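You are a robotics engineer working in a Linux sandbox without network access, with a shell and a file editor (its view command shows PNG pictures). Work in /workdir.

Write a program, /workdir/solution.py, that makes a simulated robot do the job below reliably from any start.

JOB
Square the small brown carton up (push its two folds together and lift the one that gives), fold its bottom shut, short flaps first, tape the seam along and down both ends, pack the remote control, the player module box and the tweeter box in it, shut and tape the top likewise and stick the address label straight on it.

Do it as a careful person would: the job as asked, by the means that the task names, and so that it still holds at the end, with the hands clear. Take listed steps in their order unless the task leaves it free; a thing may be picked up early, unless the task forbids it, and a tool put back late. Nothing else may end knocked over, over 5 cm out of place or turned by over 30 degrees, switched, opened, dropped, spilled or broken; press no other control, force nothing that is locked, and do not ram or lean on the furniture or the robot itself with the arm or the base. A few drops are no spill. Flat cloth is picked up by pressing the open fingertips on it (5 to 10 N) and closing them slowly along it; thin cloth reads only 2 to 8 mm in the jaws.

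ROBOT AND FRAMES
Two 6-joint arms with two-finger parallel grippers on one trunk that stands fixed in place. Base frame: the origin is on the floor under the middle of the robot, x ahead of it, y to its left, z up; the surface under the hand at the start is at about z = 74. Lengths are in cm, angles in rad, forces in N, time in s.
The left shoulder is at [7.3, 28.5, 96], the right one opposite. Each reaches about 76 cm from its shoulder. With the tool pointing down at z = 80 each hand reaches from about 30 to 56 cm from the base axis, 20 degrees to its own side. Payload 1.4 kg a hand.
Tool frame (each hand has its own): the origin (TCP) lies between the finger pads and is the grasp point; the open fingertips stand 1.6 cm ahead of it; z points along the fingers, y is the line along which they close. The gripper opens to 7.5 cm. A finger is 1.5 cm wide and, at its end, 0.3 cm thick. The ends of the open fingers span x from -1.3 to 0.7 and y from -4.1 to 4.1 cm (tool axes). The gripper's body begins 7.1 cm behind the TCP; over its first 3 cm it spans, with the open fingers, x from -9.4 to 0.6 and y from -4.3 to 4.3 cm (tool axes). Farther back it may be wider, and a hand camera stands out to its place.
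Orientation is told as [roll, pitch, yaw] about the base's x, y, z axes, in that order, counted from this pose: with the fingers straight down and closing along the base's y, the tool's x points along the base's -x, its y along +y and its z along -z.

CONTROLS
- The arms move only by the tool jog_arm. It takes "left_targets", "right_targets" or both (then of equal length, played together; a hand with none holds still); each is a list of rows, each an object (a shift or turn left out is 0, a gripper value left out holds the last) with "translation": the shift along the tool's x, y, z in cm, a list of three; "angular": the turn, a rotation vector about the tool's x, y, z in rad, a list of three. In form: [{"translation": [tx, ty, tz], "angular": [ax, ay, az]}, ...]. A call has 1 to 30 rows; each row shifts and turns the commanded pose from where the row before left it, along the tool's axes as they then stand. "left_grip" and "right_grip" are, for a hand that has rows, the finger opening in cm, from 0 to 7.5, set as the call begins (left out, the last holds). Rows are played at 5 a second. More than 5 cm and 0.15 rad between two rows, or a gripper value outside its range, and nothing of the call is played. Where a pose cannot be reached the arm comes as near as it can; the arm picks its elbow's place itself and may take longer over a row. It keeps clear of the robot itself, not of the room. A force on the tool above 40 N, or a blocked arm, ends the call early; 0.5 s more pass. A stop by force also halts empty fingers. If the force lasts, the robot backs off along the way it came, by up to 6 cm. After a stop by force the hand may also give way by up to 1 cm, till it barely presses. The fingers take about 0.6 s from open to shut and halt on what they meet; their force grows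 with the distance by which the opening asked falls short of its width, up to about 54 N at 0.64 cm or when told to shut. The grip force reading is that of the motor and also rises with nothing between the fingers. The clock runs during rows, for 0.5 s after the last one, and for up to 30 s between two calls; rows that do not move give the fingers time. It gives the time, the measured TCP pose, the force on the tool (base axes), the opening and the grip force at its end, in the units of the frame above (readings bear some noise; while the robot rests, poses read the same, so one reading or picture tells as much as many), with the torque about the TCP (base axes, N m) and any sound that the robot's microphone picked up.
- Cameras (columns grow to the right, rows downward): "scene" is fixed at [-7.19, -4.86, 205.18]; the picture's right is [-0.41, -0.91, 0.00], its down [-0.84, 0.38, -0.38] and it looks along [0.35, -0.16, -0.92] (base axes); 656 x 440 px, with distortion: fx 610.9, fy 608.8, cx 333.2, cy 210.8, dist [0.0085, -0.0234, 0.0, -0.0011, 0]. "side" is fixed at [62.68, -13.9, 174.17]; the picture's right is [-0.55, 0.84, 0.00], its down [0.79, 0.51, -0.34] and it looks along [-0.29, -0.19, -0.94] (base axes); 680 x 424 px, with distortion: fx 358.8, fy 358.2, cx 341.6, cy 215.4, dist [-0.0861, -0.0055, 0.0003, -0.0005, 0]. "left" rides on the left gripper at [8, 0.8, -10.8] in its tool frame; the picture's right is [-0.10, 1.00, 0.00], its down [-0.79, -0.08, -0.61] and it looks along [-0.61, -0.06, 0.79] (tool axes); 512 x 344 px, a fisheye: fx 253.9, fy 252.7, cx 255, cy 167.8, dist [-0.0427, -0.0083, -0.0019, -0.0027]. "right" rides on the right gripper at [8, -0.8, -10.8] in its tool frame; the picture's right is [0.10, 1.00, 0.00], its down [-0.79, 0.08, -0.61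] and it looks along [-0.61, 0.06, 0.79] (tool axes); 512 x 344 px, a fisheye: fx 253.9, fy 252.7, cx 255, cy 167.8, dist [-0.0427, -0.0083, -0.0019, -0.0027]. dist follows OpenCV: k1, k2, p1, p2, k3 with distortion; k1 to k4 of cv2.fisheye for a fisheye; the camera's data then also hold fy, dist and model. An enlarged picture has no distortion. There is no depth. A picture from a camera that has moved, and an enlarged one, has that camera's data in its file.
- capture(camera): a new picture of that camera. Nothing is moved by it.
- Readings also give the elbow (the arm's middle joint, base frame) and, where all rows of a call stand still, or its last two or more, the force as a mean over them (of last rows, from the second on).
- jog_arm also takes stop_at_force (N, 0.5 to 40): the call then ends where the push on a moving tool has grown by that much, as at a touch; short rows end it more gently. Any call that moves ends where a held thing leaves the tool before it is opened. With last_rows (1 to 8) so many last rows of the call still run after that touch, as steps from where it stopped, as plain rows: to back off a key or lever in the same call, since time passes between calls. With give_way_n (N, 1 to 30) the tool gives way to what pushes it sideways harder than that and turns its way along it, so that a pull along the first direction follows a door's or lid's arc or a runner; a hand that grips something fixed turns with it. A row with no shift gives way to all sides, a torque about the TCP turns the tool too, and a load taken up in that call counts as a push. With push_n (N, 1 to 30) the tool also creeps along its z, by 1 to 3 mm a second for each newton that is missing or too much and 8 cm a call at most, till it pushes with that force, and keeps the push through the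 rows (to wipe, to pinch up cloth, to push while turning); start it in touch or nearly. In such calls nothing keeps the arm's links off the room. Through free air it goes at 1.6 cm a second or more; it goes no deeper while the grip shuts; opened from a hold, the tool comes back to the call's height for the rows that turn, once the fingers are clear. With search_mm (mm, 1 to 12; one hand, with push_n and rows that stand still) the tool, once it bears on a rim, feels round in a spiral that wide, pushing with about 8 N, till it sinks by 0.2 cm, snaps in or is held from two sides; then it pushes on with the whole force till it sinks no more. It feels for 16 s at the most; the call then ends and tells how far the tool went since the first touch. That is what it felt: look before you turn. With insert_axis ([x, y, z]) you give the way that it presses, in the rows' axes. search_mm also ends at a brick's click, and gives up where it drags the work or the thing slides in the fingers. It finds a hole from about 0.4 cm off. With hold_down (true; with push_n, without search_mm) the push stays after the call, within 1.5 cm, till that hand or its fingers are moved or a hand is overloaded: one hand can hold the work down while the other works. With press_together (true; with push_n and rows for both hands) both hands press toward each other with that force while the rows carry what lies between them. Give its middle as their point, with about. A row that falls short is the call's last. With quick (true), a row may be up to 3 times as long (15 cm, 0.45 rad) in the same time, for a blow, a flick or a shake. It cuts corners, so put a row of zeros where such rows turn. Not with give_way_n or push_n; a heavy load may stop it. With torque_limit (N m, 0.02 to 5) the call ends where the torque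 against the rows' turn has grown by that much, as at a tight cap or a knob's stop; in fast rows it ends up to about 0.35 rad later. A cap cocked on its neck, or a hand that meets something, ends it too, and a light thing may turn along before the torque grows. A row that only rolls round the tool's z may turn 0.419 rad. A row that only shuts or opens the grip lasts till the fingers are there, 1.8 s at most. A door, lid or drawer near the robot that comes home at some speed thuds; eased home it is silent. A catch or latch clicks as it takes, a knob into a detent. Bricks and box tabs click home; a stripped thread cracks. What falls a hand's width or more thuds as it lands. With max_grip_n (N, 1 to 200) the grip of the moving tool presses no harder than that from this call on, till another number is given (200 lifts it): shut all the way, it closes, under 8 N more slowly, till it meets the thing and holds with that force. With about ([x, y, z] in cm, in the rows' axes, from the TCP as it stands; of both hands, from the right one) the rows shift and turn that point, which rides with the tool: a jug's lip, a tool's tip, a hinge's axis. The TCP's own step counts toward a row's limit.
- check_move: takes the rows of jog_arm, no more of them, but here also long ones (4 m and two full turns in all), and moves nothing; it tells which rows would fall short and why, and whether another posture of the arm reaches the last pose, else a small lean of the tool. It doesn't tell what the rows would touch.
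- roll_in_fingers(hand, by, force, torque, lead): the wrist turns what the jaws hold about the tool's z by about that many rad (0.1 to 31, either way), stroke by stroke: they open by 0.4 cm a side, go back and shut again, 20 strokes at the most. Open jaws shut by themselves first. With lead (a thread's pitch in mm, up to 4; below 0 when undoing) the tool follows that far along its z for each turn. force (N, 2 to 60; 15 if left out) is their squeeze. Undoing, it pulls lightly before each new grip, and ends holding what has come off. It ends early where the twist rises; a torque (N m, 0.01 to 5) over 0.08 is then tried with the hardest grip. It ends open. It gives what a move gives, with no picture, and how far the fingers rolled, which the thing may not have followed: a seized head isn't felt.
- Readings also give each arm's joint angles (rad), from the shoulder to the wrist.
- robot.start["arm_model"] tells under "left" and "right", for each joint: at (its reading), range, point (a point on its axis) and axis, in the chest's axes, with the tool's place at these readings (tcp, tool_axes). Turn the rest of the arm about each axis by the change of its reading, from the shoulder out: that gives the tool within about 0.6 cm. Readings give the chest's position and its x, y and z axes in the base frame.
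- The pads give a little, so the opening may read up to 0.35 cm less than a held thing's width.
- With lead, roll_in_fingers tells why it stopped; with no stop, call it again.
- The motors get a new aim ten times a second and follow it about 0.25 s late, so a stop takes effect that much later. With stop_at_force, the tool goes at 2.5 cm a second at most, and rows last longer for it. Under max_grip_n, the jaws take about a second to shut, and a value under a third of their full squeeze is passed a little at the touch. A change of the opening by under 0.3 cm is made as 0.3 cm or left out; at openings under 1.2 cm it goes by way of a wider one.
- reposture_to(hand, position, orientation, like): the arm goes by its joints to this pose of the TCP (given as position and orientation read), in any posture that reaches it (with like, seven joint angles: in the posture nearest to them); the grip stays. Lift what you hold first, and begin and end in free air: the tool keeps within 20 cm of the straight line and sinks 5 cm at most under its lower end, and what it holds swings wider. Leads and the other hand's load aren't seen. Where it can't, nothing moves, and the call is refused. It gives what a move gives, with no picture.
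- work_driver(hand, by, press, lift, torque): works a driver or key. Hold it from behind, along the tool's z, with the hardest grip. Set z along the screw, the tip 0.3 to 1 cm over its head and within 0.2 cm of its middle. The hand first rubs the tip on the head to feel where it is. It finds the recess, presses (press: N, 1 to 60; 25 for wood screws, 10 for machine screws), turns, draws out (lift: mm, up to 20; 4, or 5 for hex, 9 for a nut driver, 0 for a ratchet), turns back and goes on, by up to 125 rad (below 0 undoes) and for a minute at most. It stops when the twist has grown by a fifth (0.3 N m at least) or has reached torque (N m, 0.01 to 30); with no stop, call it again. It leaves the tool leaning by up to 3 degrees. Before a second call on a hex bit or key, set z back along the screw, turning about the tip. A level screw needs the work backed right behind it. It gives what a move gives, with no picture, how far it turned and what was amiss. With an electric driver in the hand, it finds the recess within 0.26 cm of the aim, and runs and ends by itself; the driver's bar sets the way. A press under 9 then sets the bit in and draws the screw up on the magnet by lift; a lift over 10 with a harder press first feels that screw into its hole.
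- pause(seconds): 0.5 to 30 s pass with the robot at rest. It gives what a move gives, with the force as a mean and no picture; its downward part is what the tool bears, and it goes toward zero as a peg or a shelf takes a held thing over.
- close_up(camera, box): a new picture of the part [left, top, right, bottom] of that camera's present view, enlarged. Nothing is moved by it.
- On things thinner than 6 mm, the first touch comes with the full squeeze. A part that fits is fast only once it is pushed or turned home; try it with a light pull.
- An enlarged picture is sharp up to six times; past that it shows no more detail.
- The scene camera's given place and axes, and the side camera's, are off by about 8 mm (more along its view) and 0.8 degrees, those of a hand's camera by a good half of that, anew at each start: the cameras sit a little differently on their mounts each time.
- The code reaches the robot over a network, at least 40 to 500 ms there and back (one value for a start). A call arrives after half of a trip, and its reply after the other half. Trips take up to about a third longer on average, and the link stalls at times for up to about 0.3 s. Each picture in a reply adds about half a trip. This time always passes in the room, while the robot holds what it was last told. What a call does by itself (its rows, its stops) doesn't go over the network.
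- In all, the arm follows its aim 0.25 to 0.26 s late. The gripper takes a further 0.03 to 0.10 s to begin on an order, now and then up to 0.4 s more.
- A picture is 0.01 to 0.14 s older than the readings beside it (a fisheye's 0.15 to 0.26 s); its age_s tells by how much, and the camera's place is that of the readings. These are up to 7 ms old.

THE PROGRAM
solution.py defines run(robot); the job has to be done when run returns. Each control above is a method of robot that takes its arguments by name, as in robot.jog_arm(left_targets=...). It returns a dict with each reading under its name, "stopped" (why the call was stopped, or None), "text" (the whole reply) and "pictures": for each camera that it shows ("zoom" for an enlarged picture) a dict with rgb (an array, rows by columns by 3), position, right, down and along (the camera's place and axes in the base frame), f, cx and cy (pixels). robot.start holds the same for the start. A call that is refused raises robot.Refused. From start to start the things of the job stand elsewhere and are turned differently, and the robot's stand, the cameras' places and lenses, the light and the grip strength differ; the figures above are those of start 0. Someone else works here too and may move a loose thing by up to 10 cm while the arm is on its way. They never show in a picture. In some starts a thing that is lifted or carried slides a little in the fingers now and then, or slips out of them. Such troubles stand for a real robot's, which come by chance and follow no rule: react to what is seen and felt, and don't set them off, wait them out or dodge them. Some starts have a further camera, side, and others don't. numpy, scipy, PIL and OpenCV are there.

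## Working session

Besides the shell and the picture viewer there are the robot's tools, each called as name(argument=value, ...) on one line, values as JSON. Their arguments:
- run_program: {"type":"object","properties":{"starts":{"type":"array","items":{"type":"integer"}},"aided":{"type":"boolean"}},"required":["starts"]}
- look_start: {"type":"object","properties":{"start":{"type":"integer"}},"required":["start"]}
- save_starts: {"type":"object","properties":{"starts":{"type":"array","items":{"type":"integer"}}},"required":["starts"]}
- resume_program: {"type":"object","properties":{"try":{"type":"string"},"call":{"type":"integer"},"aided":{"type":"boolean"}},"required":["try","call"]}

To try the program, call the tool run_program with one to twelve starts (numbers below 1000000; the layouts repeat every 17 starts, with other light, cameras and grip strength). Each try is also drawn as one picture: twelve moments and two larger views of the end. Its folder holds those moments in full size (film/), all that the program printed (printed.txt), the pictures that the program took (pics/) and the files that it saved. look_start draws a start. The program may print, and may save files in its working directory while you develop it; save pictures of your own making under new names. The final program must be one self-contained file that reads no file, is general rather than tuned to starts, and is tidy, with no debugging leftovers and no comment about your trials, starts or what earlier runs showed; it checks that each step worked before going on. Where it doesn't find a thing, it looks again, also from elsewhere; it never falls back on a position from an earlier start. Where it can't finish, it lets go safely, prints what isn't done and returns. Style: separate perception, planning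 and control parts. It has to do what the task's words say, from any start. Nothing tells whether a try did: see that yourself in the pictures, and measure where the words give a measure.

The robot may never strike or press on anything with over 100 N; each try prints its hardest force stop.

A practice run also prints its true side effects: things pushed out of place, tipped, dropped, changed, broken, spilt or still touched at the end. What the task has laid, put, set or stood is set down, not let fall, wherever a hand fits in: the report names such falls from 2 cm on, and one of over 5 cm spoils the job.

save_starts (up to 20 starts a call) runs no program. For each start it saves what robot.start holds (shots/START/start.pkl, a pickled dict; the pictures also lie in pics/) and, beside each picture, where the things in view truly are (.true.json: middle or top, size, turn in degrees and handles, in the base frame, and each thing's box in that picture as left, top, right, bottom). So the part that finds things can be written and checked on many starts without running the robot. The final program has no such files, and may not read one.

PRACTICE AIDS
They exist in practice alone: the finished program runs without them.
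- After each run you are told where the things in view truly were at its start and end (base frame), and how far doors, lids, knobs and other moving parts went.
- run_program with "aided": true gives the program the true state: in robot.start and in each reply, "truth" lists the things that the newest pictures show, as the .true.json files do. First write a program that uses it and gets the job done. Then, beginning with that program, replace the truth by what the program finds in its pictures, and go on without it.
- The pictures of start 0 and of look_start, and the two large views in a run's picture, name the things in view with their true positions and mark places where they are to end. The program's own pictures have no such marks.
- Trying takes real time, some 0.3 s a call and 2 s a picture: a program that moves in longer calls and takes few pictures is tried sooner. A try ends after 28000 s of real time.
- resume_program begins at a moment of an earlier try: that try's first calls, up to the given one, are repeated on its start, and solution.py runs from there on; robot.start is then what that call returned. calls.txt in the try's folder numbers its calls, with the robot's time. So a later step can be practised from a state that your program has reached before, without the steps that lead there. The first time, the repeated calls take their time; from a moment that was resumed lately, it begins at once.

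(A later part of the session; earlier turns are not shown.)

```bash
cd /workdir; cat src/g2_things.py src/g4_tape.py src/h_run.py
```

```text
# =============================================================================
# The job: taking things and putting them down
# =============================================================================

GOODS_GRIP, GUN_GRIP, LABEL_GRIP = 12, 200, 15


def load_of(name, foot, opening):
    """A thing as a load in jaws so far open. A box that has tumbled may be held by other faces than usual."""
    if name == GUN:
        return Load(name, foot, HANDLE_WIDTH, place_balls(GUN_LYING, GUN_BALLS), GUN_WEIGHT, apply(GUN_LYING, GUN_BALANCE))
    length, _, height = size = GOODS[name][0]
    width = size[np.argmin(abs(size - opening))]
    return Load(name, foot, width, np.array([[x, 0, height / 2, 2.4] for x in (2 - length / 2, 0, length / 2 - 2)]), .8)


def pick_up(work, hand, name, plan, busy=False):
    """Take a thing by a plan, whose stages are returned. If it slides in the fingers, it is taken anew."""
    arms, places = work.arms, work.world.places
    for _ in range(4):
        stages = work.approach(name, plan, busy=busy)
        expected, opening = places[name], arms.opening(hand)
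        work.play(stages, lower=.5)
        work.glance(name)
        if distance(expected, places[name])[0] < 1.3 and arms.miss(hand)[2] < .8:
            held = inverse(arms.aims[hand].pose) @ expected
            arms.loads[hand] = load_of(name, held, arms.shut(GUN_GRIP if name == GUN else GOODS_GRIP, hand))
            if arms.holds(hand):
                work.world.held.add(name)
                work.play(stages, lift=.4)
                if not has_slid(work.regard(hand), held):
                    return stages
                put_down(work, hand, expected, busy)
                continue
            work.release(hand, places[name], opening)
        work.play(stages, ready=1)
        work.look(name, stay=busy)
    raise Trouble(f'the {name} cannot be picked up')


def has_slid(load, before):
    apart, turned = distance(inverse(before), inverse(load.pose))
    return max(apart, 8 * turned) > (1.3 if load.name == GUN else 2.4)


def put_down(work, hand, place, busy=False):
    work.go_to(laying(hand, work.regard(hand), place), {hand: 0}, busy)
    stages = chosen(laying(hand, work.regard(hand), place), {hand: 0})
    work.play(stages, set_down=.4)
    work.release(hand, place, work.arms.opening(hand) + 2.4)
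    work.play(stages, leave=.7)


def set_aside(work, name, zone=Boxes(), taker=None):
    hand, goal = siding(work.calibration, work.world, name, zone, taker)
    stages = pick_up(work, hand, name, lambda place: carrying(hand, name, place, goal))
    landing = stages['set_down'][hand][-1].pose @ work.arms.loads[hand].pose
    put_down(work, hand, goal @ turn(Z, np.pi * (distance(landing, goal)[1] > QUARTER)))


def let_go(work):
    """Draw the hands back from whatever they touch, and put back what they still hold. A label has to stay in the hand."""
    arms = work.arms
    for hand in HANDS:
        pose = arms.pose(hand)
        if hand in arms.loads and not arms.holds(hand):
            work.release(hand, on_table(*planar(pose @ arms.loads[hand].pose)), 2.5)
        arms.move({hand: [pose]}, .5)
        if hand not in arms.loads and .1 < arms.opening(hand) < 1:
            arms.grip({hand: 2.5})
    for hand in HANDS:
        work.play(work.plan(backing_off(hand, arms.pose(hand), arms.opening(hand))), leave=.5)
        arms.trim(hand)
    for hand, load in list(arms.loads.items()):
        if load.name != 'label':
            put_down(work, hand, work.world.places[load.name])


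# =============================================================================
# The job: shutting and taping
# =============================================================================

# How the upper flaps come to rest when they are let go, after each step of shutting them.
RESTING_FLAPS = OPEN, (0., 1.1, 0., 1.1), (.5, 1.47, 0., 1.47), (.85, 1.53, .85, 1.53), SHUT


def tuck(work):
    """Fold the short flaps in, and the near flap far enough over them to keep them down."""
    arms, world = work.arms, work.world
    short = work.approach('carton', tucking)
    work.play(short, lower=.4)
    arms.push(short['fold'], 4.5)
    work.play(short, ease=.4)
    arms.move({RIGHT: short['leave'][RIGHT]}, .6)
    world.carton = replace(world.carton, shear=QUARTER)
    work.check_flaps({LEFT_END: 1.8, RIGHT_END: 1.08})
    holder = work.plan(holding(world.carton))
    arms.move(holder['ready'], grips={RIGHT: WIDE_OPEN})
    work.play(holder, fold=.35)
    arms.nudge(RIGHT, rotate(world.carton.foot, X))
    arms.move({LEFT: short['leave'][LEFT]}, .6)
    work.check_flaps({LEFT_END: 1.6, RIGHT_END: 1.6})
    near = work.approach('carton', creasing, busy=True)
    work.play(near, reach=.5)
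    pinch_flaps(work, CREASE_GRIP, LEFT)
    work.play(near, start=.6)
    work.play(holder, leave=.6)
    work.play(near, finish=.6, back=.6)
    arms.grip({LEFT: 2.5})
    work.play(near, leave=.6)
    work.check_flaps({NEAR: .52, LEFT_END: 1.47, RIGHT_END: 1.47})


def shut(work):
    """Fold the long flaps flat. The left hand stays on them; the stages of its plan are returned."""
    arms, world, far = work.arms, work.world, None
    if world.carton.flaps[FAR] < NEARLY_SHUT:
        far = work.approach('carton', closing_far)
        work.play(far, touch=.4)
        arms.push(far['fold'], 5)
        arms.move({LEFT: far['leave'][LEFT]})
        world.carton = world.carton.folded({FAR: QUARTER})
    lid = work.approach('carton', pressing, busy=bool(far))
    work.play(lid, lower=.5)
    if world.carton.flaps[NEAR] < NEARLY_SHUT:
        arms.push(lid['fold'], 4.5)
    work.play(lid, press=.5)
    if far:
        arms.move({RIGHT: far['leave'][RIGHT]}, .7)
    work.check_flaps(dict(enumerate(SHUT)))
    return lid


def shift_gun(work, goal):
    """Slide the gun to a place, if it is not there yet."""
    arms, places = work.arms, work.world.places
    for _ in range(4):
        apart, turned = distance(places[GUN], goal)
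        if apart < 2 and turned < .15:
            return
        stages = work.approach(GUN, partial(shifting_gun, goal=goal))
        work.play(stages, lower=.4)
        arms.shut(30, RIGHT)
        arms.move({RIGHT: [raised(aim.pose, arms.miss(RIGHT)[2]) for aim in stages['slide'][RIGHT]]}, .4)
        arms.grip({RIGHT: 5})
        work.play(stages, leave=.7)
        places[GUN] = goal
        work.look(GUN)
    raise Trouble('the tape gun cannot be shifted')


def ready_gun(work):
    """See to it that the gun lies so that it can be taken for taping."""
    work.look(GUN)
    if work.room(taking_gun(work.world.places[GUN]), GUN) < .8:
        shift_gun(work, gun_stand(work.calibration, work.world, work_zone(work.spot)))


def lay_strip(work, lid):
    """Tape up the right end wall and along the seam past its middle. The left hand holds the lid until the tape does."""
    arms, world = work.arms, work.world
    pick_up(work, RIGHT, GUN, taking_gun, busy=True)
    work.approach('carton', partial(taping, held=arms.loads[RIGHT].pose), busy=True)
    strip = work.plan(taping(world.carton, work.regard(RIGHT).pose))
    work.play(strip, ready=.5)
    arms.move({**strip['touch'], LEFT: lid['press'][LEFT] + lid['brace'][LEFT]}, .3)
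    arms.move({**strip['climb'], LEFT: lid['brace'][LEFT] + lid['press'][LEFT]}, .25)
    before = world.carton.foot
    work.glance('carton')
    displace(strip, RIGHT, world.carton.foot @ inverse(before))
    arms.move({RIGHT: strip['climb'][RIGHT][-1:]}, .4)
    work.play(strip, press=.3)
    work.play(lid, leave=.6)
    work.play(strip, roll=.25, cut=.5)
    put_down(work, RIGHT, world.places[GUN])


def is_taped(work):
    world = work.world
    if not world.carton.is_shut:
        return False
    world.carton = world.carton.folded(dict(enumerate(SHUT)))
    pictures = work.peer(apply(world.carton.top, 7 * X), rotate(world.carton.foot, X + Z))
    work.sight('carton', pictures)
    return shows_tape(world.carton, pictures)


def seal(work):
    """Shut the upper mouth, from whatever state it is in, and tape the half of the seam that is on the right."""
    world = work.world
    for _ in range(4):
        work.foresee(world.carton, *(world.carton.folded(dict(enumerate(flaps))) for flaps in RESTING_FLAPS))
        world.carton = read_flaps(world, work.judge())
        if is_taped(work):
            return
        if max(world.carton.flaps[:4]) < .3 and min(world.carton.flaps[4:]) < NEARLY_SHUT:
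            true_up(work)
        else:
            centre(work)
        ready_gun(work)
        if world.carton.flaps[NEAR] < .3 or min(world.carton.flaps[flap] for flap in SHORT_FLAPS) < 1.22:
            spread(work, LONG_FLAPS)
            tuck(work)
        lay_strip(work, shut(work))
    raise Trouble('the tape does not stick all along')


# =============================================================================
# The job: its steps in their order
# =============================================================================

def return_gun(work):
    work.look(GUN)
    shift_gun(work, work.gun_home)


def stand_clear(work):
    work.look_around(dict.fromkeys(HANDS, origin(work.world.carton.top)))


STEPS = (('find the things', survey),
         ('make room', make_room),
         ('square the carton up', square_up),
         ('stand it bottom up', stand_up),
         ('shut the bottom and tape it from one end', seal),
         ('turn it end for end', turn_about),
         ('tape the bottom from the other end', seal),
         ('stand it on its bottom', stand_up),
         *((f'pack the {name}', partial(pack, name=name)) for name in BERTHS),
         ('shut the top and tape it from one end', seal),
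         ('turn it end for end', turn_about),
         ('tape the top from the other end', seal),
         ('put the tape gun back', return_gun),
         ('stick the label on', stick_label),
         ('take the hands clear', stand_clear))
ATTEMPTS = 7


def persist(work, step):
    """Do a step; after trouble, let go and take it up again. Returns the last trouble if it cannot be done."""
    for _ in range(ATTEMPTS):
        try:
            if work.outcomes:
                work.judge()
            step(work)
            return None
        except Trouble as trouble:
            last = trouble
        for _ in range(3):
            with suppress(Trouble):
                let_go(work)
                break
    return last


def run(robot):
    work = Work(robot)
    for number, (_, step) in enumerate(STEPS):
        if trouble := persist(work, step):
            print(f'Stopped because {trouble}. Not done: ' + '; '.join(what for what, _ in STEPS[number:]) + '.')
            return
```

```bash
cd /workdir; sed -n 117,190p src/d2_plans.py; cat src/c4_eyes.py src/c5_things.py
```

```text
        pose = inverse(carton.middle) @ flap_grip(carton, FAR, side * along, -side * slant) @ turn(Z, np.pi * (side > 0))
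        return middle @ at(origin(pose)) @ turn(X, pitch) @ attitude(pose)

    first, settled = grip(carton.middle, -slope), [grip(*tip) for tip in zip(tipped, short[0] - short[1:])]
    ready = at(rotate(carton.foot, vec(0, -4.5, .7))) @ first
    body = place_balls(grip(carton.middle), np.vstack([GRIPPER_BALLS + [0, 0, 0, 1] * (GRIPPER_BALLS[:, :1] > 0), FINGER_BALLS[4:]]))
    crowded = np.maximum(.8 + body[..., 3] - carton.boxes().without(4 + FAR).gap(body[..., :3]), 0).max(1)
    return {hand: Ways(5.5, -.1 * along - 5 * slope - slant - 8 * crowded,
                       swept=passing(carton.boxes().rim_points(), carton.middle, middles), ready=[ready], reach=[first],
                       swing=[grip(middle) for middle in middles], settle=settled, leave=[raised(settled[-1] @ shift(z=-3), 5)])}


def truing(carton, goal):
    """With the near and the right flap in their jaws, the hands slide the upright tube to its place and twist it past square."""
    states = [replace(carton, shear=shear).placed(goal) for shear in (QUARTER + .2, QUARTER + .03)]
    along, slant = grid([-4, -2], span(0, 1.05, .15))
    ways = {}
    for hand, flap in ((LEFT, NEAR), (RIGHT, RIGHT_END)):
        first, twisted, last = (flap_grip(state, flap, along, slant) for state in (carton, *states))
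        ways[hand] = Ways(3.5, -slant, ready=[raised(first, 5.5)], lower=[first], twist=[twisted, last], leave=[raised(last, 5.5)])
    return ways


def tipping(carton, goal):
    """The upright carton is lifted between two fingertips, by its near side so that it swings over, and laid down."""
    pivot = shift(0, -4, -1)
    middles = turning_over(carton, goal, [0, .45, .75, 1, 1], [0, .5, 1.5, 5, 0])
    swept = passing(carton.boxes().rim_points(), carton.middle, middles[1:])
    first, *swing, last = at(origin(middles @ pivot)) @ turn(Z, heading(middles))
    tilt, amount, lean, swivel = grid(span(.45, 1.2, .15), [1.05, 1.25, 1.45], [.55, .75, .95], [-.4, 0, .4])
    ways = {}
    for hand, side in SIDE.items():
        def hold(frame, swung, force=6., up=.45, off=0.):
            pose = frame @ clasp(side, LENGTH / 2 + CARD + off, tilt - swung * amount, lean, swivel)
            return pushing(pose, rotate(frame, vec(-side * force, 0, up)))

        ways[hand] = Ways(0, 2 * amount - lean, swept=swept,
                          ready=[hold(first, 0, 0, 0, 2.5)], pinch=[hold(first, 0, 0, 0), hold(first, 0)],
                          swing=[hold(frame, swung) for frame, swung in zip(swing, (.45, .75, 1))],
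                          lower=[hold(raised(last, 2), 1), hold(last, 1, up=-1.5)],
                          leave=[hold(last, 1, 0, 0), hold(last, 1, 0, 0, 2.5)])
    return ways


def sliding(carton, goal, quarters):
    """Between two fingertips, on the walls so many quarter turns from its ends, the carton is slid and turned."""
    feet = blend(carton.foot, goal, span(0, 1, 1 / 6))
    reach = (WIDTH if quarters % 2 else LENGTH) / 2 + CARD
    frames = feet @ shift(z=carton.height + 1) @ turn(Z, quarters * QUARTER)
    swept = passing(carton.boxes().rim_points(), carton.foot, feet[1:])
    tilt, lean, swivel = grid(span(-.8, .8, .27), [.25, .5], span(-1.6, 1.6, .4))
    ways = {}
    for hand, side in SIDE.items():
        on, off = clasp(side, reach, tilt, lean, swivel), clasp(side, reach + 2.2, tilt, lean, swivel)
        fingers = place_balls(frames[0] @ on, np.vstack([FINGER_BALLS[3:], GRIPPER_BALLS]))
        crowded = np.maximum(.8 + fingers[..., 3] - carton.boxes().gap(fingers[..., :3]), 0).max(1)
        ways[hand] = Ways(0, 2 * lean - abs(tilt) - .4 * abs(swivel) - 5 * crowded, swept=swept,
                          ready=[frames[0] @ off], pinch=[frames[0] @ on],
                          slide=[pushing(frame @ on, rotate(frame, -4.5 * side * X)) for frame in frames],
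                          leave=[frames[-1] @ on, frames[-1] @ off])
    return ways


def on_flap(carton, flap, angle, postures, place, force=0., point=TIP):
    """A fingertip on a flap at this angle. Its place is along the hinge, off the flap's face, and up the flap."""
    face = carton.hinges()[flap] @ turn(X, -angle)
    normal = rotate(face, -Y)
    pose = touch(apply(face, place * [1, -1, 1]) + CARD / 2 * normal, normal, attitude(carton.foot) @ postures, point)
    return pushing(pose, -force * normal, point)


def spreading(carton, flaps):
    """From inside, a fingertip of each hand bends one of two opposite flaps outward, so far that it springs back upright."""
    yaw, tilt, lean = grid(span(-.8, .8, .4), span(-.3, .6, .15), [0, .3, .6])


# =============================================================================
# Perception: taking pictures, and what is known of the room
# =============================================================================

GAZE = unit(vec(-.41, 0, .91))


class Eyes:
    def __init__(self, robot, arms, calibration):
        self.robot, self.arms, self.calibration = robot, arms, calibration
        self.first = {camera: self._picture(camera, data) for camera, data in robot.start['pictures'].items()}
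        self.fixed = [camera for camera in self.first if camera not in HANDS]

    def take(self, *cameras):
        time.sleep(.25)
        return [self._picture(camera, self.robot.capture(camera=camera)['pictures'][camera]) for camera in cameras]

    def zoom(self, point, radius):
        """Enlarged pictures of what the fixed cameras see around a point."""
        pictures = []
        for camera in self.fixed:
            whole = self.first[camera]
            half = radius * whole.focal / norm(point - origin(whole.pose))
            box = np.clip(whole.project(point) + [-half, half], 0, whole.valid.shape[::-1]).astype(int)
            if np.min(box[1] - box[0]) >= 20:
                pictures.append(self._picture(camera, self.robot.close_up(camera=camera, box=box.ravel().tolist())['pictures']['zoom']))
        return pictures

    def watch(self, point, radius):
        """Pictures of a point from the hands' cameras that face it, and from the fixed ones."""
        facing = [hand for hand in HANDS if unit(apply(inverse(self.arms.pose(hand)), point) - Calibration.LENS) @ GAZE > .55]
        return self.take(*facing) + self.zoom(point, radius)

    def _picture(self, camera, data):
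        return Picture(camera, data, self.arms, self.calibration)


class World:
    """Where the things were last seen, and which of them are in a hand."""

    def __init__(self):
        self.table = self.depth = self.carton = None
        self.places, self.held, self.clutter = {}, set(), Boxes()

    def place(self, name):
        return self.carton.foot if name == 'carton' else self.places[name]

    def walls(self):
        return Boxes(self.table @ at([[-10, 0, 50], [0, self.depth + 10, 50]]), [[20, 400, 200], [400, 20, 200]])

    def inset(self, points):
        """How far points are from the table's edges, negative beyond them."""
        along, deep, _ = np.moveaxis(apply(inverse(self.table), points), -1, 0)
        return np.minimum(along, np.minimum(deep, self.depth - deep))

    def obstacles(self, *without):
        boxes = self.walls() + self.clutter
        if self.carton and 'carton' not in without:
            boxes += self.carton.boxes()
        for name, place in self.places.items():
            if name not in without and name not in self.held:
                boxes += bulk(name, place)
        return boxes


# =============================================================================
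# Perception: recognising the things
# =============================================================================

def gun_shape(pose):
    """The red parts of the gun: its hub and its handle."""
    hub = Boxes(pose @ at(HUB) @ turn(Z, np.arange(6) * np.pi / 6), [[2 * HUB_RADIUS, 1.9, .1]] * 6)
    return hub + Boxes(pose @ shift(-8.95, HANDLE_Y, -.55), [12.9, HANDLE_WIDTH, 2.8])


# For each thing: its pattern, its colour, and its boxes of that colour as a function of its place.
LOOKS = {'leaflet': (LEAFLET_PATTERN, 'white', lambda foot: standing(foot @ turn(X, -LEAFLET_LEAN), LEAFLET)),
         GUN: (GUN_PATTERN, 'red', lambda foot: gun_shape(foot @ GUN_LYING)),
         'label': (LABEL_PATTERN, 'white', lambda foot: standing(foot @ shift(z=LABEL_Z), LABEL)),
         **{name: (goods_pattern(name), colour, partial(standing, size=size)) for name, (size, colour) in GOODS.items()}}
ALL_YAWS = np.arange(48) * np.pi / 24


def find_table(world, pictures):
    """Find the table with the walls along it, and roughly the leaflet that stands at its back."""
    world.table, world.depth = Overview(pictures).table()
    along, deep, _ = np.moveaxis(apply(inverse(world.table), MAP), -1, 0)
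    place, score = Overview(pictures).match(LEAFLET_PATTERN, heading(world.table) + span(-.25, .25, .05),
                                            (deep > 25) & (deep < 56) & (along > 20))
    if score > .15:
        world.places['leaflet'] = on_table(*place)
        world.table, world.depth = Overview(pictures, bulk('leaflet', world.places['leaflet'])).table()


def find_clutter(world, pictures):
    """Boxes over whatever else lies on the table."""
    obstacles = world.obstacles()
    odd = (Overview(pictures, obstacles).evidence('brown', 1) < -.4) & (world.inset(MAP) > 4) & ((obstacles + TRUNK).gap(MAP) > 8)
    cells = [(MAP[rows, columns][0, 0], MAP[rows, columns][-1, -1])
             for rows, columns in ndimage.find_objects(ndimage.label(ndimage.binary_opening(odd, np.ones((2, 2))))[0])]
    return Boxes([at((low + high) / 2 + 2 * Z) for low, high in cells], [high - low + [2, 2, 4] for low, high in cells])


def search(world, name, pattern, yaws, pictures):
    """Where on the table a thing is likeliest, or None."""
    obstacles = world.obstacles(name)
    place, score = Overview(pictures, obstacles).match(pattern, yaws, (world.inset(MAP) > 1) & (obstacles.gap(MAP + Z) > 1))
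    return on_table(*place) if score > .2 else None


def recognise(world, name, pictures, calibration, anywhere=False):
    """Fit a thing's outline near its last place, or anywhere on the table, and note where it is. Tells whether it was found."""
    if name == 'carton':
        carton, estimate = find_carton(world, [world.carton], pictures, calibration, anywhere)
        if estimate.support > .4:
            world.carton, calibration.errors = carton, estimate.errors
        return estimate.support > .4
    pattern, colour, shape = LOOKS[name]
    guess, doubt = (search(world, name, pattern, ALL_YAWS, pictures), 2) if anywhere else (world.places[name], 1.3)
    if guess is None:
        return False
    estimate = fit(Model(lambda *place: shape(on_table(*place)), colour), pictures,
                   Estimate.guess(calibration, planar(guess), [doubt, doubt, doubt / 9]), world.obstacles(name))
    if estimate.support > .35:
        world.places[name], calibration.errors = on_table(*estimate.values), estimate.errors
    return estimate.support > .35


def find_carton(world, states, pictures, calibration, anywhere=False):
    """The best fit to the pictures among these states of the carton, near their places or anywhere on the table."""
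    def best(fits):
        return max(fits, key=lambda found: found[1].support)

    def from_afar(carton):
        return fit_carton(world, fit_carton(world, carton, pictures, calibration, 3)[0], pictures, calibration)

    if not anywhere:
        near = best(fit_carton(world, state, pictures, calibration) for state in states)
        return near if near[1].support > .48 else best([near, *map(from_afar, states)])
    trials = list(states)
    for state in states:
        flat = state.shear < .2
        guess = search(world, 'carton', carton_pattern(state), state.yaw + (span(-1.2, 1.2, .05) if flat else span(-.7, .7, .1)), pictures)
        if guess is not None:
            trials += [replace(state.placed(guess), yaw=yaw) for yaw in [heading(guess), *([] if flat else state.yaw + span(-.35, .35, .35))]]
    return best(map(from_afar, trials))


def fit_carton(world, carton, pictures, calibration, doubt=1.3):
    """The carton as the pictures show it, near what is expected, and the estimate of its place, shear and flaps."""
    def varied(x, y, yaw, shear, *flaps):
        return replace(carton, x=x, y=y, yaw=yaw, shear=shear, flaps=flaps)

    flat = carton.shear < .1
    doubts = [doubt, doubt, doubt / 14, .005 if flat else .02 if max(carton.flaps) > 1.4 else .1]
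    doubts += [.003 if flat else .015 + .12 * abs(np.sin(2 * angle)) for angle in carton.flaps]
    prior = Estimate.guess(calibration, [*planar(carton.foot), carton.shear, *carton.flaps], doubts)
    estimate = fit(Model(lambda *values: varied(*values).boxes(), 'card', 0 if flat else .3), pictures, prior, world.obstacles('carton'))
    return varied(*estimate.values), estimate


def tape_at(spots, carton, pictures):
    """At which of these poses on the carton there is tape. It is redder than the card beside it."""
    def contrast(picture, spot):
        strips = [apply(spot, vec(*grid([-.5, 0, .5], np.outer([-1, 1], aside).ravel()), .1)) for aside in ([.7, 1.3], [3.4, 4])]
        shown = [picture.shows(points, carton.boxes()) for points in strips]
        if min(map(sum, shown)) < 6 or unit(apply(inverse(spot), origin(picture.pose)))[2] < .2:
            return 0
        middle, beside = (pick(picture.colours, picture.project(points[some])) @ [1, -2, 0] for points, some in zip(strips, shown))
        return np.median(middle) - np.median(beside)

    return [max(contrast(picture, spot) for picture in pictures) > .055 for spot in spots]


def shows_tape(carton, pictures):
    """Whether tape runs up the right end wall and along the seam past its middle."""
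    wall = carton.top @ shift(LENGTH / 2 + CARD) @ turn(Y, QUARTER)
    return all(tape_at([*wall @ shift([3.9, 1.6]), *carton.top @ shift([8.8, 5.9, 3, 0])], carton, pictures))


def read_flaps(world, pictures):
    """The carton with its upper flaps at the angles that the pictures bear out best; if in doubt, the expected ones."""
    carton, obstacles, angles = world.carton, world.obstacles('carton'), QUARTER - span(0, 1.9, .1)

    def evidence(boxes):
        outlines = [Outline(picture, Model(None, 'card', 1.), boxes, obstacles) for picture in pictures]
        return sum(((strengths * np.exp(-offsets ** 2 / 12)).max(1) - .25).sum()
                   for offsets, strengths in (outline.edges(6) for outline in outlines if len(outline.pixels) > 4))

    shut = carton.folded(dict(enumerate(SHUT)))
    if carton.is_shut and sum(tape_at(shut.top @ shift(span(-8.8, 8.8, 2.9)), shut, pictures)) > 1:
        return shut
    for flap in (NEAR, FAR, RIGHT_END, LEFT_END):
        trials = np.r_[carton.flaps[flap], angles]
        scores = [evidence(carton.folded({flap: angle}).boxes()) for angle in trials] - 2 * (trials != trials[0])
        carton = carton.folded({flap: trials[np.argmax(scores - np.minimum(30 * abs(trials - trials[0]), 12))]})
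    return carton


def shows_packed(carton, name, pictures):
    """Whether a good part of a thing's colour shows inside the open carton."""
    points = apply(carton.foot, patch(LENGTH - 1, WIDTH - 1, 3 * Z))
    return any(likeness(pick(picture.colours, picture.project(points[picture.shows(points, carton.boxes())])), GOODS[name][1]).sum() > 36
               for picture in pictures)


def fit_label(world, expected, droop, pictures, calibration):
    """The label's pose near an expected one, or None. It hangs down from its free end by about this droop, which is left out."""
    def varied(along, across, yaw, pitch=0.):
        return expected @ shift(-LABEL_HOLD) @ turn(Z, yaw) @ turn(Y, pitch) @ shift(LABEL_HOLD + along, across)

    for picture in pictures:
        picture.loads = {}
    estimate = fit(Model(lambda *values: standing(varied(*values), LABEL), 'white'), pictures,
                   Estimate.guess(calibration, [0, 0, 0, droop], [1.2, 1.2, .15, .01 + droop / 3]), world.obstacles('carton', 'label'))
    return varied(*estimate.values[:3]) if estimate.support > .35 else None


def calibrate(world, calibration, pictures):
    """Learn the errors of arms and cameras from many views of the flat carton. Tells whether enough of them agree."""
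    model = Model(lambda x, y, yaw: Carton(x, y, yaw, shear=FLAT).boxes(), 'card')
    obstacles, agreeing = world.obstacles('carton'), []
    prior = estimate = Estimate.guess(calibration, planar(world.carton.foot), [2, 2, .1])
    for picture in pictures:
        better = fit(model, [picture], estimate, obstacles)
        if better.support > .4:
            estimate = better
            agreeing.append(picture)
    if any(sum(picture.camera == hand for picture in agreeing) < .7 * sum(picture.camera == hand for picture in pictures) for hand in HANDS):
        return False
    estimate = fit(model, agreeing, prior, obstacles, estimate.mean)
    calibration.errors = calibration.surveyed = estimate.errors
    calibration.certainty = leading(estimate.certainty, ERRORS)
    world.carton = Carton(*estimate.values, shear=FLAT)
    return True


def fit_held(name, held, picture, calibration):
    """Where a thing has slid to between the jaws, as the pose of its foot in the tool's frame."""
    tool = Calibration(calibration.surveyed).arm(picture.camera).pose(picture.joints[picture.camera])
    _, colour, shape = LOOKS[name]

    def slid(x, z, angle):
        return shift(x, 0, z) @ turn(Y, angle) @ held

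    picture.loads = {}
    near, far = (fit(Model(lambda *slip: shape(tool @ slid(*slip)), colour), [picture], Estimate.guess(calibration, np.zeros(3), doubt))
                 for doubt in ([.4, .4, .06], [2, 2.5, .2]))
    best = far if far.support > near.support + .15 else near
    return slid(*best.values) if best.support > .4 else held
```

```bash
cd /workdir; cat tmp/hold.py; cat dev/harness.py
```

```text
import sys,glob; sys.path.insert(0,'/workdir/dev')
from data import *
import harness
for d in sorted(glob.glob(f'/workdir/runs/{sys.argv[1]}_start*')):
    H=list(stream(d+'/hist.pkl')); O={o['n']:o for o in stream(d+'/obs.pkl')}
    try: cal=pickle.load(open(d+'/state_seal1.pkl','rb'))[1].calibration
    except Exception: continue
    for i,(n,step,cmd,aims,r,loads,hs) in enumerate(H):
        if getattr(aims[LEFT],'name','')=='leave' and hs==[LEFT] and r['right_grip_width']>7 and aims[RIGHT].wrench[2]<-5:
            T={}
            for k in range(n+1,n+5):
                if k in O: T.update({a:O[k]['truth'][a] for a in O[k]['fresh'] if a in O[k]['truth']})
            try: c=true_carton(T)
            except Exception as e: print(d[-8:],n,'no truth'); continue
            q=read_joints(r,RIGHT); P=cal.arm(RIGHT).pose(q-FLEX*deflection(RIGHT,q,aims[RIGHT].wrench))
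            print(d[-7:],step,n,'tip',apply(inverse(c.top)@P,TIP).round(1),'aim',apply(inverse(c.top)@aims[RIGHT].pose,TIP).round(1),'ff',rotate(inverse(c.top),aims[RIGHT].wrench[:3]).round(1),np.degrees(c.flaps[1:4:2]).round())
"""dev wrapper: logging, truth, checkpoints"""
import sys,pickle,time,os,traceback,builtins; sys.dont_write_bytecode=True
import sol; from sol import *
np.set_printoptions(precision=1,suppress=True,linewidth=250)
D=np.radians; DEG=np.degrees
class G: sounds=''; tube_n=-99; n=0; truth={}; fresh={}; work=None; step=''; clock=0; keep=True; out=None; verbose=False
def log(*a):
    s=' '.join(f'{x:.2f}' if isinstance(x,(float,np.floating)) else str(x) for x in a)
    s=' '.join(s.replace('[ ','[').replace('[ ','[').replace(' ]',']').replace('. ',' ').replace('.]',']').split())
    builtins.print(f'{G.n} {s}',file=G.out or open('log.txt','a'))
def walls():
    F=G.fresh
    if 'C right wall' in F and 'C left wall' in F: G.truth.update(F); G.tube_n=G.n
class Proxy:
    def __init__(s,robot): s.r=robot; s.start=robot.start; s.Refused=robot.Refused; s.note(robot.start)
    def __getstate__(s): return {'r':None}
    def note(s,r):
        G.clock=r.get('clock',G.clock)
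        if r.get('truth'): G.fresh={t['name'].replace('small brown carton','C').strip():t for t in r.get('truth',[])}; G.truth.update({k:t for k,t in G.fresh.items() if k not in('C right wall','C left wall')}); walls()
    def call(s,name,k):
        G.n+=1; r=getattr(s.r,name)(**k); s.note(r)
        extra=[l.split('(the readings')[0].replace('the arm would meet','meets').replace('stopped in row','stop') for l in r.get('text','').splitlines() if l.strip() and not l.startswith(('clock','left_','right_','chest','left joints','right joints','truth','truly','head pan','stops so far'))]
        extra=[l for l in extra if 'stops so far' not in l]
        if len(extra)==1 and extra[0].startswith('heard') and set(extra[0][7:].split(', '))<={'rip','snap'}: G.sounds+=''.join(w[0] for w in extra[0][7:].split(', '))+'.'; extra=[]
        if extra and name not in('capture','close_up'): log('TEXT',' / '.join(extra).replace(' hand out of reach, approached as far as the arm can','').replace('; the commanded pose is now the measured one','')[:130])
        if name=='jog_arm':
            a=G.work.arms; pickle.dump((G.n,G.step,dict(a.commands),dict(a.aims),{k:v for k,v in r.items() if k not in('pictures','text','truth')},list(a.loads),[h for h in HANDS if h+'_targets' in k]),open('hist.pkl','ab')); pickle.dump((G.n,G.fresh),open('truth.pkl','ab'))
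        return r
    def jog_arm(s,**k): return s.call('jog_arm',k)
    def capture(s,**k): return s.call('capture',k)
    def close_up(s,**k): return s.call('close_up',k)
    def check_move(s,**k): return s.call('check_move',k)
_pic=Eyes._picture
def _picture(self,camera,data):
    p=_pic(self,camera,data); p.n=G.n
    if G.keep:
        d=dict(data); d['rgb']=cv2.imencode('.png',data['rgb'])[1]
        pickle.dump(dict(n=G.n,step=G.step,camera=camera,data=d,readings={k:v for k,v in self.arms.readings.items() if k not in('pictures','text','truth')},loads=dict(p.loads),bent=p.joints,truth=dict(G.truth),fresh=list(G.fresh)),open('obs.pkl','ab'))
    return p
Eyes._picture=_picture
TN={'tape gun':('red tape gun',0,2),'label':('address label',90,1),'remote control':('remote control',90,1),'player module box':('player module box',0,1),'tweeter box':('tweeter box',0,.5)}
def angles():
    nm=lambda k:''.join('K' if w=='back' else w[0].upper() if i==0 else w[0] for i,w in enumerate(k.split()[1:3]))
    return ' '.join(f"{nm(k)}{t['now']:.0f}" for k,t in sorted(G.fresh.items()) if 'now' in t and k.startswith('C ') and abs(t['now'])>2.5 and abs(t['now']-90)>1.5 and 'back wall' not in k and 'left wall' not in k and not('wall' in k and abs(t['now']-91)<2))
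def tube(T=None):
    T=T or G.truth; c=lambda k:np.array(T['C '+k]['centre'])
    u=unit(c('right wall')-c('left wall')); w=-unit(np.array(T['C right wall']['axis'])); n=unit(np.cross(u,w)); P=at((c('right wall')+c('left wall'))/2); P[:3,:3]=np.column_stack([np.cross(w,n),w,n]); return P
def safe(default):
    def deco(f):
        def g(*a,**k):
            try: return f(*a,**k)
            except Exception as e: log('DEVERR',f.__name__,repr(e)[:60]); return default
        return g
    return deco
@safe(np.zeros(3))
def off(world,name,place=None):
    P=world.place(name) if place is None else place
    if name=='carton' and G.n-G.tube_n<4: T=tube(); c,a,per=origin(T),heading(T),1
    elif name in TN and TN[name][0] in G.truth: t=G.truth[TN[name][0]]; c,a,per=np.array(t['centre']),D(t['yaw']+TN[name][1]),TN[name][2]
    else: return np.zeros(3)
    return np.r_[(origin(P)-c)[:2],DEG(wrap(heading(P)-a,per*np.pi))]
_rec=sol.recognise; _fc=sol.find_carton
def _recognise(world,name,pictures,cal,anywhere=False):
    ok=_rec(world,name,pictures,cal,anywhere)
    if name!='carton':
        e=off(world,name) if ok else None
        if (not ok and anywhere) or (ok and (norm(e[:2])>.8 or abs(e[2])>5 or G.verbose or anywhere and G.step!='survey')): log('see',name[:5],'*'*anywhere,e)
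    return ok
def _find_carton(world,states,pictures,cal,anywhere=False):
    c,e=_fc(world,states,pictures,cal,anywhere); o=off(world,'carton',c.foot)
    if G.keep: pickle.dump((G.n,G.step,[getattr(p,'n',0) for p in pictures],states[0],anywhere,world,cal,c,e.support,o),open('fits.pkl','ab'))
    if G.judging is not None: G.judging.append(round(float(e.support),2))
    elif e.support<.43 or norm(o[:2])>.7 or abs(o[2])>2.5 or G.verbose: log('fit','*'*anywhere,''.join(p.camera[:2] for p in pictures),e.support,o,f'sh{DEG(c.shear):.0f}',*([DEG(c.flaps[:4]).round()] if max(c.flaps[:4])>.1 else []))
    return c,e
sol.recognise=_recognise; sol.find_carton=_find_carton
@safe(None)
def report(name,hands=HANDS):
    a=G.work.arms; R=attitude(G.work.world.carton.foot)
    if G.tube_n==G.n: T=tube(); s=[origin(T)-TABLE_Z*Z,f'y{DEG(heading(T)):.0f} r{DEG(np.arctan2(-T[2,1],T[2,2])):.0f}']
    else: s=[]
    log(name,*s,angles(),*[x for h in hands for x in (h[0],rotate(inverse(R),apply(a.pose(h),TIP)-apply(a.aims[h].pose,TIP)))])
class Stage(dict): pass
_chosen=sol.chosen; _move=Arms.move
def chosen_(ways,numbers):
    out={}
    for name,st in _chosen(ways,numbers).items():
        out[name]=st
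        for aims in st.values():
            for a in aims: a.name=name
    return out
def displace_(stages,hand,motion):
    if norm(origin(motion@stages['ready'][hand][0].pose)-origin(stages['ready'][hand][0].pose))>.9: log('displace',origin(motion@stages['ready'][hand][0].pose)-origin(stages['ready'][hand][0].pose),DEG(heading(motion)))
    for name,ways in stages.items():
        ways[hand]=[replace(a,pose=motion@a.pose) for a in ways[hand]]
        for a in ways[hand]: a.name=name
sol.displace=displace_
def move_(self,ways,*a,**k):
    name=getattr(next(iter(ways.values()))[-1],'name','') if 'grips' not in k else 'grip'
    n=max(map(len,ways.values()))
    if G.pushing: name='push%.1f'%norm(list(ways.values())[-1][-1].wrench[:3])
    if n>1 and G.step+'.'+name in G.split:
        for i in range(n-1): _move(self,{h:w[min(i,len(w)-1):][:1] for h,w in ways.items()},*a,**k); report(' .',ways)
        ways={h:w[-1:] for h,w in ways.items()}
    try: return _move(self,ways,*a,**k)
    finally:
        if name and (name in G.show or 'all' in G.show or G.step in G.show): report(name,ways)
        if getattr(G,'abort',0) and not getattr(G,'dry',0) and G.tube_n==G.n and G.step.startswith('seal') and name in('press','fold','roll','climb','ease','finish'):
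            o=off(G.work.world,'carton')
            if norm(o[:2])>5 or abs(o[2])>20: raise RuntimeError('dev abort')
        if name and (name in G.snap or G.step+'.'+name in G.snap): G.work.watch('carton')
sol.chosen=chosen_; Arms.move=move_; G.show=G.snap=G.split=()
_push=Arms.push
def push_(self,ways,force):
    G.pushing=True
    try: return _push(self,ways,force)
    finally: G.pushing=False
Arms.push=push_; G.pushing=False
def mark(name):
    w=G.work; r=w.arms.readings; w.arms.readings={k:v for k,v in r.items() if k!='pictures'}
    pickle.dump((G.n,w,G.truth),open(f'state_{name}.pkl','wb')); log(f'== {name} t={G.clock:.0f} cpu={time.process_time():.0f}')
def begin(robot,frm=None):
    p=Proxy(robot)
    if frm:
        G.n,w,t=pickle.load(open(f'/workdir/runs/{frm[0]}/state_{frm[1]}.pkl','rb')); G.truth={**t,**G.truth}; w.arms.robot=w.eyes.robot=p
        w.calibration.__dict__.setdefault('surveyed',w.calibration.errors); w.__dict__.setdefault('gun_home',w.world.places[GUN]); w.__dict__.setdefault('outcomes',[]); w.__dict__.setdefault('bed',None if w.spot is None else w.spot@shift(y=3))
        if getattr(G,'dry',0): robot.T=dict(w.arms.commands); robot.r.update(w.arms.readings); robot.r.pop('truth',0); robot.r['text']=''
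    else: w=Work(p)
    G.work=w; G.robot=p; return w
NAMES='survey room square up1 seal1 about1 seal2 up2 pack1 pack2 pack3 seal3 about2 seal4 gun label clear'.split()
def steps(a='survey',b='clear'): return [(n,f) for n,(_,f) in list(zip(NAMES,sol.STEPS))[NAMES.index(a):NAMES.index(b)+1]]
def where(e): return ' '.join(f'{f.name}:{f.lineno}' for f in [f for f in traceback.extract_tb(e.__traceback__) if 'harness' not in f.filename][-6:])
def go(robot,steps,frm=None):
    try:
        w=begin(robot,frm)
        for name,f in steps:
            G.step=name; mark(name)
            if name=='survey': f=sol.survey
            def g(w):
                try: f(w)
                except Trouble as e:
                    log('TROUBLE',str(e)[:18 if 'stopped' in str(e) else 60],where(e).split(' play')[0]); G.troubles+=1
                    if G.troubles>G.patience: raise RuntimeError('dev patience')
                    raise
            if persist(w,g): raise RuntimeError('gave up')
            if not getattr(G,'dry',0) and name not in('survey','room','clear','gun') and (G.sounds or 'done' in G.show): report('done '+G.sounds,()); G.sounds=''
        mark('end')
    except Exception as e:
        log('FAIL',type(e).__name__,str(e)[:150],where(e))
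        mark('fail')
G.troubles=0; G.patience=3
_fh=sol.fit_held
def _fit_held(name,held,p,cal):
    r=_fh(name,held,p,cal); d=r@inverse(held); t=G.fresh.get(TN[name][0])
    e=origin(G.work.arms.pose(p.camera)@r@(GUN_LYING if name==GUN else shift(z=GOODS[name][0][2]/2)))-t['centre'] if t else np.zeros(3)
    if G.keep: pickle.dump((G.n,name,held,cal,r),open('held.pkl','ab'))
    if 'held' in G.show or norm(origin(d))>.7 or norm(rotation_vector(d))>.07 or norm(e)>.9: log('held',name[:4],origin(d)[::2],DEG(rotation_vector(d))[1].round(),e)
    return r
sol.fit_held=_fit_held
_shut0=Arms.shut
def shut_(self,force,*o):
    r=_shut0(self,force,*o)
    if 'width' in G.show: log('width',*[self.opening(h) for h in o],*[self.readings.get(h+'_grip_force') for h in o])
    return r
Arms.shut=shut_
G.judging=None; _judge=Work.judge
def judge_(self):
    G.judging=j=[]; k=len(self.outcomes) or 1
    try: return _judge(self)
    finally:
        G.judging=None; e=off(self.world,'carton')
        if j and (len(j)>1 or max(j)<.47 or norm(e[:2])>.7 or abs(e[2])>2.5 or 'judge' in G.show): log('judge',*j,e)
Work.judge=judge_
from data import true_carton
np.set_printoptions(precision=1,suppress=True,linewidth=250)
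_rf=sol.read_flaps
def rf_(world,pictures):
    c=_rf(world,pictures)
    t=safe(c)(true_carton)(G.fresh,c.yaw) if G.n-G.tube_n<1 else c
    if 'flaps' in G.show or max(abs(np.minimum(c.flaps[:4],1.57)-np.minimum(t.flaps[:4],1.57)))>.25 or max(abs(np.subtract(c.flaps,world.carton.flaps)))>.25: log('flaps',DEG(c.flaps[:4]).round(),'true',DEG(t.flaps[:4]).round())
    return c
sol.read_flaps=rf_
def spy(name):
    f=getattr(sol,name)
    def g(*a):
        r=f(*a); pickle.dump((G.n,name,[x for x in a[:-1]],[p.n for p in a[-1]],[p.pose for p in a[-1]],G.work.calibration,r),open('checks.pkl','ab'))
        if name in G.show: log(name,r)
        return r
    setattr(sol,name,g)
spy('shows_tape'); spy('shows_packed')
_bp=sol.best_place; _choose=sol.choose
def choose_(cal,ways,o,others=None):
    r=_choose(cal,ways,o,others); G.room=r[1]; return r
sol.choose=choose_; _goto=Work.go_to
def goto_(self,ways,numbers,busy=False):
    r=_choose(self.calibration,ways,self.world.obstacles(G.thing),self.arms.balls(OTHER[next(iter(ways))]) if busy else None)[1]
    if r<G.tight: log('tight',G.step,G.thing[:5],list(next(iter(ways.values())).stages)[-2],r)
    return _goto(self,ways,numbers,busy)
Work.go_to=goto_; G.tight=.4; _appr=Work.approach
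def appr_(self,name,*a,**k): G.thing=name; return _appr(self,name,*a,**k)
Work.approach=appr_; _sid=sol.siding
def sid_(cal,w,name,*a):
    t=time.process_time(); h,g=_sid(cal,w,name,*a); log('siding',name[:4],h[0],origin(w.places[name])[:2].round(),origin(g)[:2].round(),'%.0fs'%(time.process_time()-t)); return h,g
sol.siding=sid_
def auto(robot,last='clear'):
    """from the start, or from the checkpoint that matches robot.start"""
    import glob,re
    t=robot.start.get('clock',0)
    if t<1: return go(robot,steps('survey',last))
    for f in sorted(glob.glob('/workdir/runs/*/log.txt'))[::-1][:150]:
        for n,name,tt in re.findall(r'^(\d+) == (\w+) t=(\d+)',open(f).read(),re.M):
            if abs(t-int(tt))<2.5 and name in NAMES:
                run=f.split('/')[-2]; r=pickle.load(open(f'/workdir/runs/{run}/state_{name}.pkl','rb'))[1].arms.readings
                if all(norm(np.subtract(r[h+'_position'],robot.start[h+'_position']))<.5 for h in HANDS): return go(robot,steps(name,last),frm=(run,name))
    log('FAIL no checkpoint',t)
```

```bash
cd /workdir; python3 tmp/hold.py 069 2>&1 | cut -c1-150; cat src/g3_carton.py
```

```text
_start0 seal1 207 tip [ 0.6  0.  -0.4] aim [ 0.7 -0.  -0.3] ff [-1.2  0.4 -6. ] [93. 92.]
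start13 seal1 187 tip [1.5 0.1 0.2] aim [ 1.5 -0.6 -0.3] ff [-1.2  0.4 -6. ] [88. 68.]
start13 seal1 251 tip [ 1.2 -0.1  0.1] aim [ 1.4 -0.6 -0.3] ff [-1.2  0.4 -6. ] [91. 87.]
start14 seal1 245 tip [ 0.9 -0.1  0.2] aim [ 0.9 -0.6 -0.3] ff [-1.2  0.4 -6. ] [88. 68.]
_start2 seal1 192 tip [ 0.3 -0.3 -1. ] aim [ 0.4 -0.1 -0.2] ff [-1.2  0.4 -6. ] [98. 98.]
_start3 seal1 207 tip [1.5 0.1 0.4] aim [ 1.5 -0.9 -0.4] ff [-1.2  0.5 -6. ] [86. 87.]
_start3 seal1 271 tip [ 1.  -0.1  0.3] aim [ 1.4 -1.1 -0.4] ff [-1.2  0.5 -6. ] [87. 87.]
_start5 seal1 243 tip [ 0.8 -1.2 -0.9] aim [ 0.8 -0.6 -0.2] ff [-1.2  0.4 -6. ] [103.  93.]
_start7 seal1 328 tip [ 0.7 -0.6 -0.3] aim [ 1.   0.1 -0.3] ff [-1.2  0.4 -6. ] [92. 66.]
_start7 seal1 381 tip [ 0.6 -0.2 -0. ] aim [ 0.8  0.3 -0.3] ff [-1.2  0.4 -6. ] [87. 87.]
_start7 seal3 853 tip [ 0.2 -0.3 -0.1] aim [ 0.2  0.2 -0.3] ff [-1.2  0.4 -6. ] [86. 87.]
_start9 seal1 174 tip [ 0.8 -0.3 -0.5] aim [ 0.8 -0.3 -0.3] ff [-1.2  0.4 -6. ] [93. 92.]
_start9 seal3 724 tip [ 0.  -0.5 -0.7] aim [ 0.1 -0.1 -0.3] ff [-1.2  0.4 -6. ] [94. 94.]


# =============================================================================
# The job: squaring the carton up and turning it
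# =============================================================================

FLAP_GRIP, CREASE_GRIP = 20, 30


def make_room(work):
    """Choose where to work, move aside the goods that lie there, and slide the flat carton into reach."""
    arms, world = work.arms, work.world
    work.spot, work.bed = work_spot(work.calibration, world)
    goal = squaring_spot(work.calibration, world, work.spot)
    zone, moved = squaring_zone(world.carton, goal) + work_zone(work.spot), []
    for _ in range(8):
        crowding = in_the_way(world, zone, moved)
        apart, turned = distance(world.carton.foot, goal)
        if crowding:
            moved.append(min(crowding, key=lambda name: norm(origin(world.places[name]) - SHOULDER[LEFT])))
            set_aside(work, moved[-1], zone)
            continue
        if apart < 2.5 and turned < .12:
            return
        halfway = at(origin(blend(world.carton.foot, goal, .6))) @ attitude(world.carton.foot)
        stages = work.approach('carton', lambda carton: dragging(carton, goal), lambda carton: dragging(carton, halfway, [RIGHT]))
        for name in GOODS:
            work.glance(name)
        if not in_the_way(world, zone, moved):
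            work.play(stages, press=.4, drag=.4, leave=.6)
            world.carton = world.carton.placed(goal if LEFT in stages['drag'] else halfway)
            work.look('carton')
    raise Trouble('the flat carton does not come to its place')


def square_up(work):
    world = work.world

    def sheared(shear):
        return replace(world.carton, shear=shear).placed(lower_wall(world.carton) @ shift(WIDTH / 2 * np.cos(shear)))

    for attempt in range(10):
        if abs(world.carton.shear - QUARTER) < .06:
            return
        if world.carton.shear < .3:
            stages = work.approach('carton', partial(squeezing, higher=(0, .12, -.12)[attempt % 3]))
            work.foresee(sheared(.5), sheared(FLAT))
            work.play(stages, lower=.5, pinch=.25, squeeze=.5)
            if attempt:
                work.play(stages, strain=.5)
            work.play(stages, lift=.25, leave=.4)
        else:
            stages = work.approach('carton', bending)
            work.foresee(sheared(1.5), sheared(1), world.carton)
            work.play(stages, lower=.5, push=.35, clear=.8, bend=.35)
            time.sleep(3)
            work.play(stages, leave=.35)
        work.judge()
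    raise Trouble('the carton does not stay square')


def pinch_flaps(work, force, *hands):
    if not .15 < work.arms.shut(force, *hands) < 1:
        raise Trouble('the jaws miss a flap')


def raise_up(work):
    """Turn the lying carton by a quarter onto the work spot."""
    bring(work, raising_spot(work.calibration, work.world, work.spot))
    stages = work.approach('carton', *(partial(raising, goal=work.spot, hand=hand) for hand in HANDS))
    hand, = stages['reach']
    work.foresee(work.world.carton.rolled().placed(work.spot), work.world.carton)
    work.play(stages, reach=.5)
    pinch_flaps(work, FLAP_GRIP, hand)
    work.play(stages, swing=.6)
    work.arms.grip({hand: 1.6})
    work.play(stages, settle=.3)
    work.arms.grip({hand: 4.5})
    work.play(stages, leave=.6)
    work.judge()


def lay_down(work):
    """Turn the upright carton by a quarter."""
    stages = work.approach('carton', partial(tipping, goal=work.bed))
    work.foresee(work.world.carton.rolled().placed(work.bed), work.world.carton)
    work.play(stages, pinch=.3, swing=.5, lower=.3, leave=.4)
    work.judge()


def stand_up(work):
    """Turn the carton by quarters, its near side going up, until it stands with an open mouth on top."""
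    world = work.world
    for _ in range(6):
        if not world.carton.upright:
            raise_up(work)
        elif world.carton.flaps[NEAR] > NEARLY_SHUT:
            lay_down(work)
        else:
            return
    raise Trouble('the carton does not stand up')


def true_up(work):
    """Make the upright tube square again, since handling lets it spring back."""
    world = work.world
    for _ in range(3):
        if work.room(truing(world.carton, work.spot), 'carton') < 0:
            centre(work)
        stages = work.approach('carton', partial(truing, goal=work.spot))
        work.foresee(replace(world.carton, shear=QUARTER).placed(work.spot), world.carton)
        work.play(stages, lower=.6)
        pinch_flaps(work, FLAP_GRIP, *HANDS)
        work.play(stages, twist=.3)
        work.arms.grip(dict.fromkeys(HANDS, 3))
        work.play(stages, leave=.7)
        work.judge()
        if abs(world.carton.shear - QUARTER) < .07:
            return
    raise Trouble('the carton does not stand square')


def spread(work, flaps):
    """Straighten two opposite flaps, if one leans into the mouth."""
    world = work.world
    for _ in range(3):
        if max(world.carton.flaps[flap] for flap in flaps) > .15:
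            stages = work.approach('carton', partial(spreading, flaps=flaps), partial(spreading, flaps=flaps[::-1]))
            work.foresee(world.carton.folded(dict.fromkeys(flaps, 0)), world.carton)
            work.play(stages, lower=.4)
            work.arms.push(stages['bend'], 2.5)
            work.play(stages, leave=.5)
            world.carton = read_flaps(world, work.judge())


def slide(work, goal, *plans):
    stages, carton = work.approach('carton', *plans), work.world.carton
    work.foresee(*map(carton.placed, blend(carton.foot, goal, [1, .67, .33, 0])))
    work.play(stages, pinch=.4, slide=.45, leave=.6)
    work.judge()


def bring(work, goal):
    """Slide the carton to a place, in as many strokes as it takes."""
    for _ in range(4):
        carton = work.world.carton
        apart, turned = distance(carton.foot, goal)
        if apart < 2.5 and turned < .12:
            return
        slide(work, goal, *(partial(sliding, goal=place, quarters=quarters) for place in blend(carton.foot, goal, [1, .67, .33])
                            for quarters in ((0, 1, -1) if carton.upright and turned > .5 else (0,))))


def centre(work):
    bring(work, work.spot)


def turn_about(work):
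    """Turn the shut carton end for end, in strokes."""
    world = work.world
    for _ in range(7):
        turned = wrap(world.carton.yaw - heading(work.spot) - QUARTER) + QUARTER
        strokes = [stroke for stroke in HALF_TURN if stroke[0] > turned + .3]
        if not strokes:
            world.carton = replace(world.carton, yaw=wrap(world.carton.yaw + np.pi))
            return
        goal = work.spot @ turn(Z, strokes[0][0])
        slide(work, goal, partial(sliding, goal=goal, quarters=strokes[0][1]))
    raise Trouble('the carton does not turn')
```

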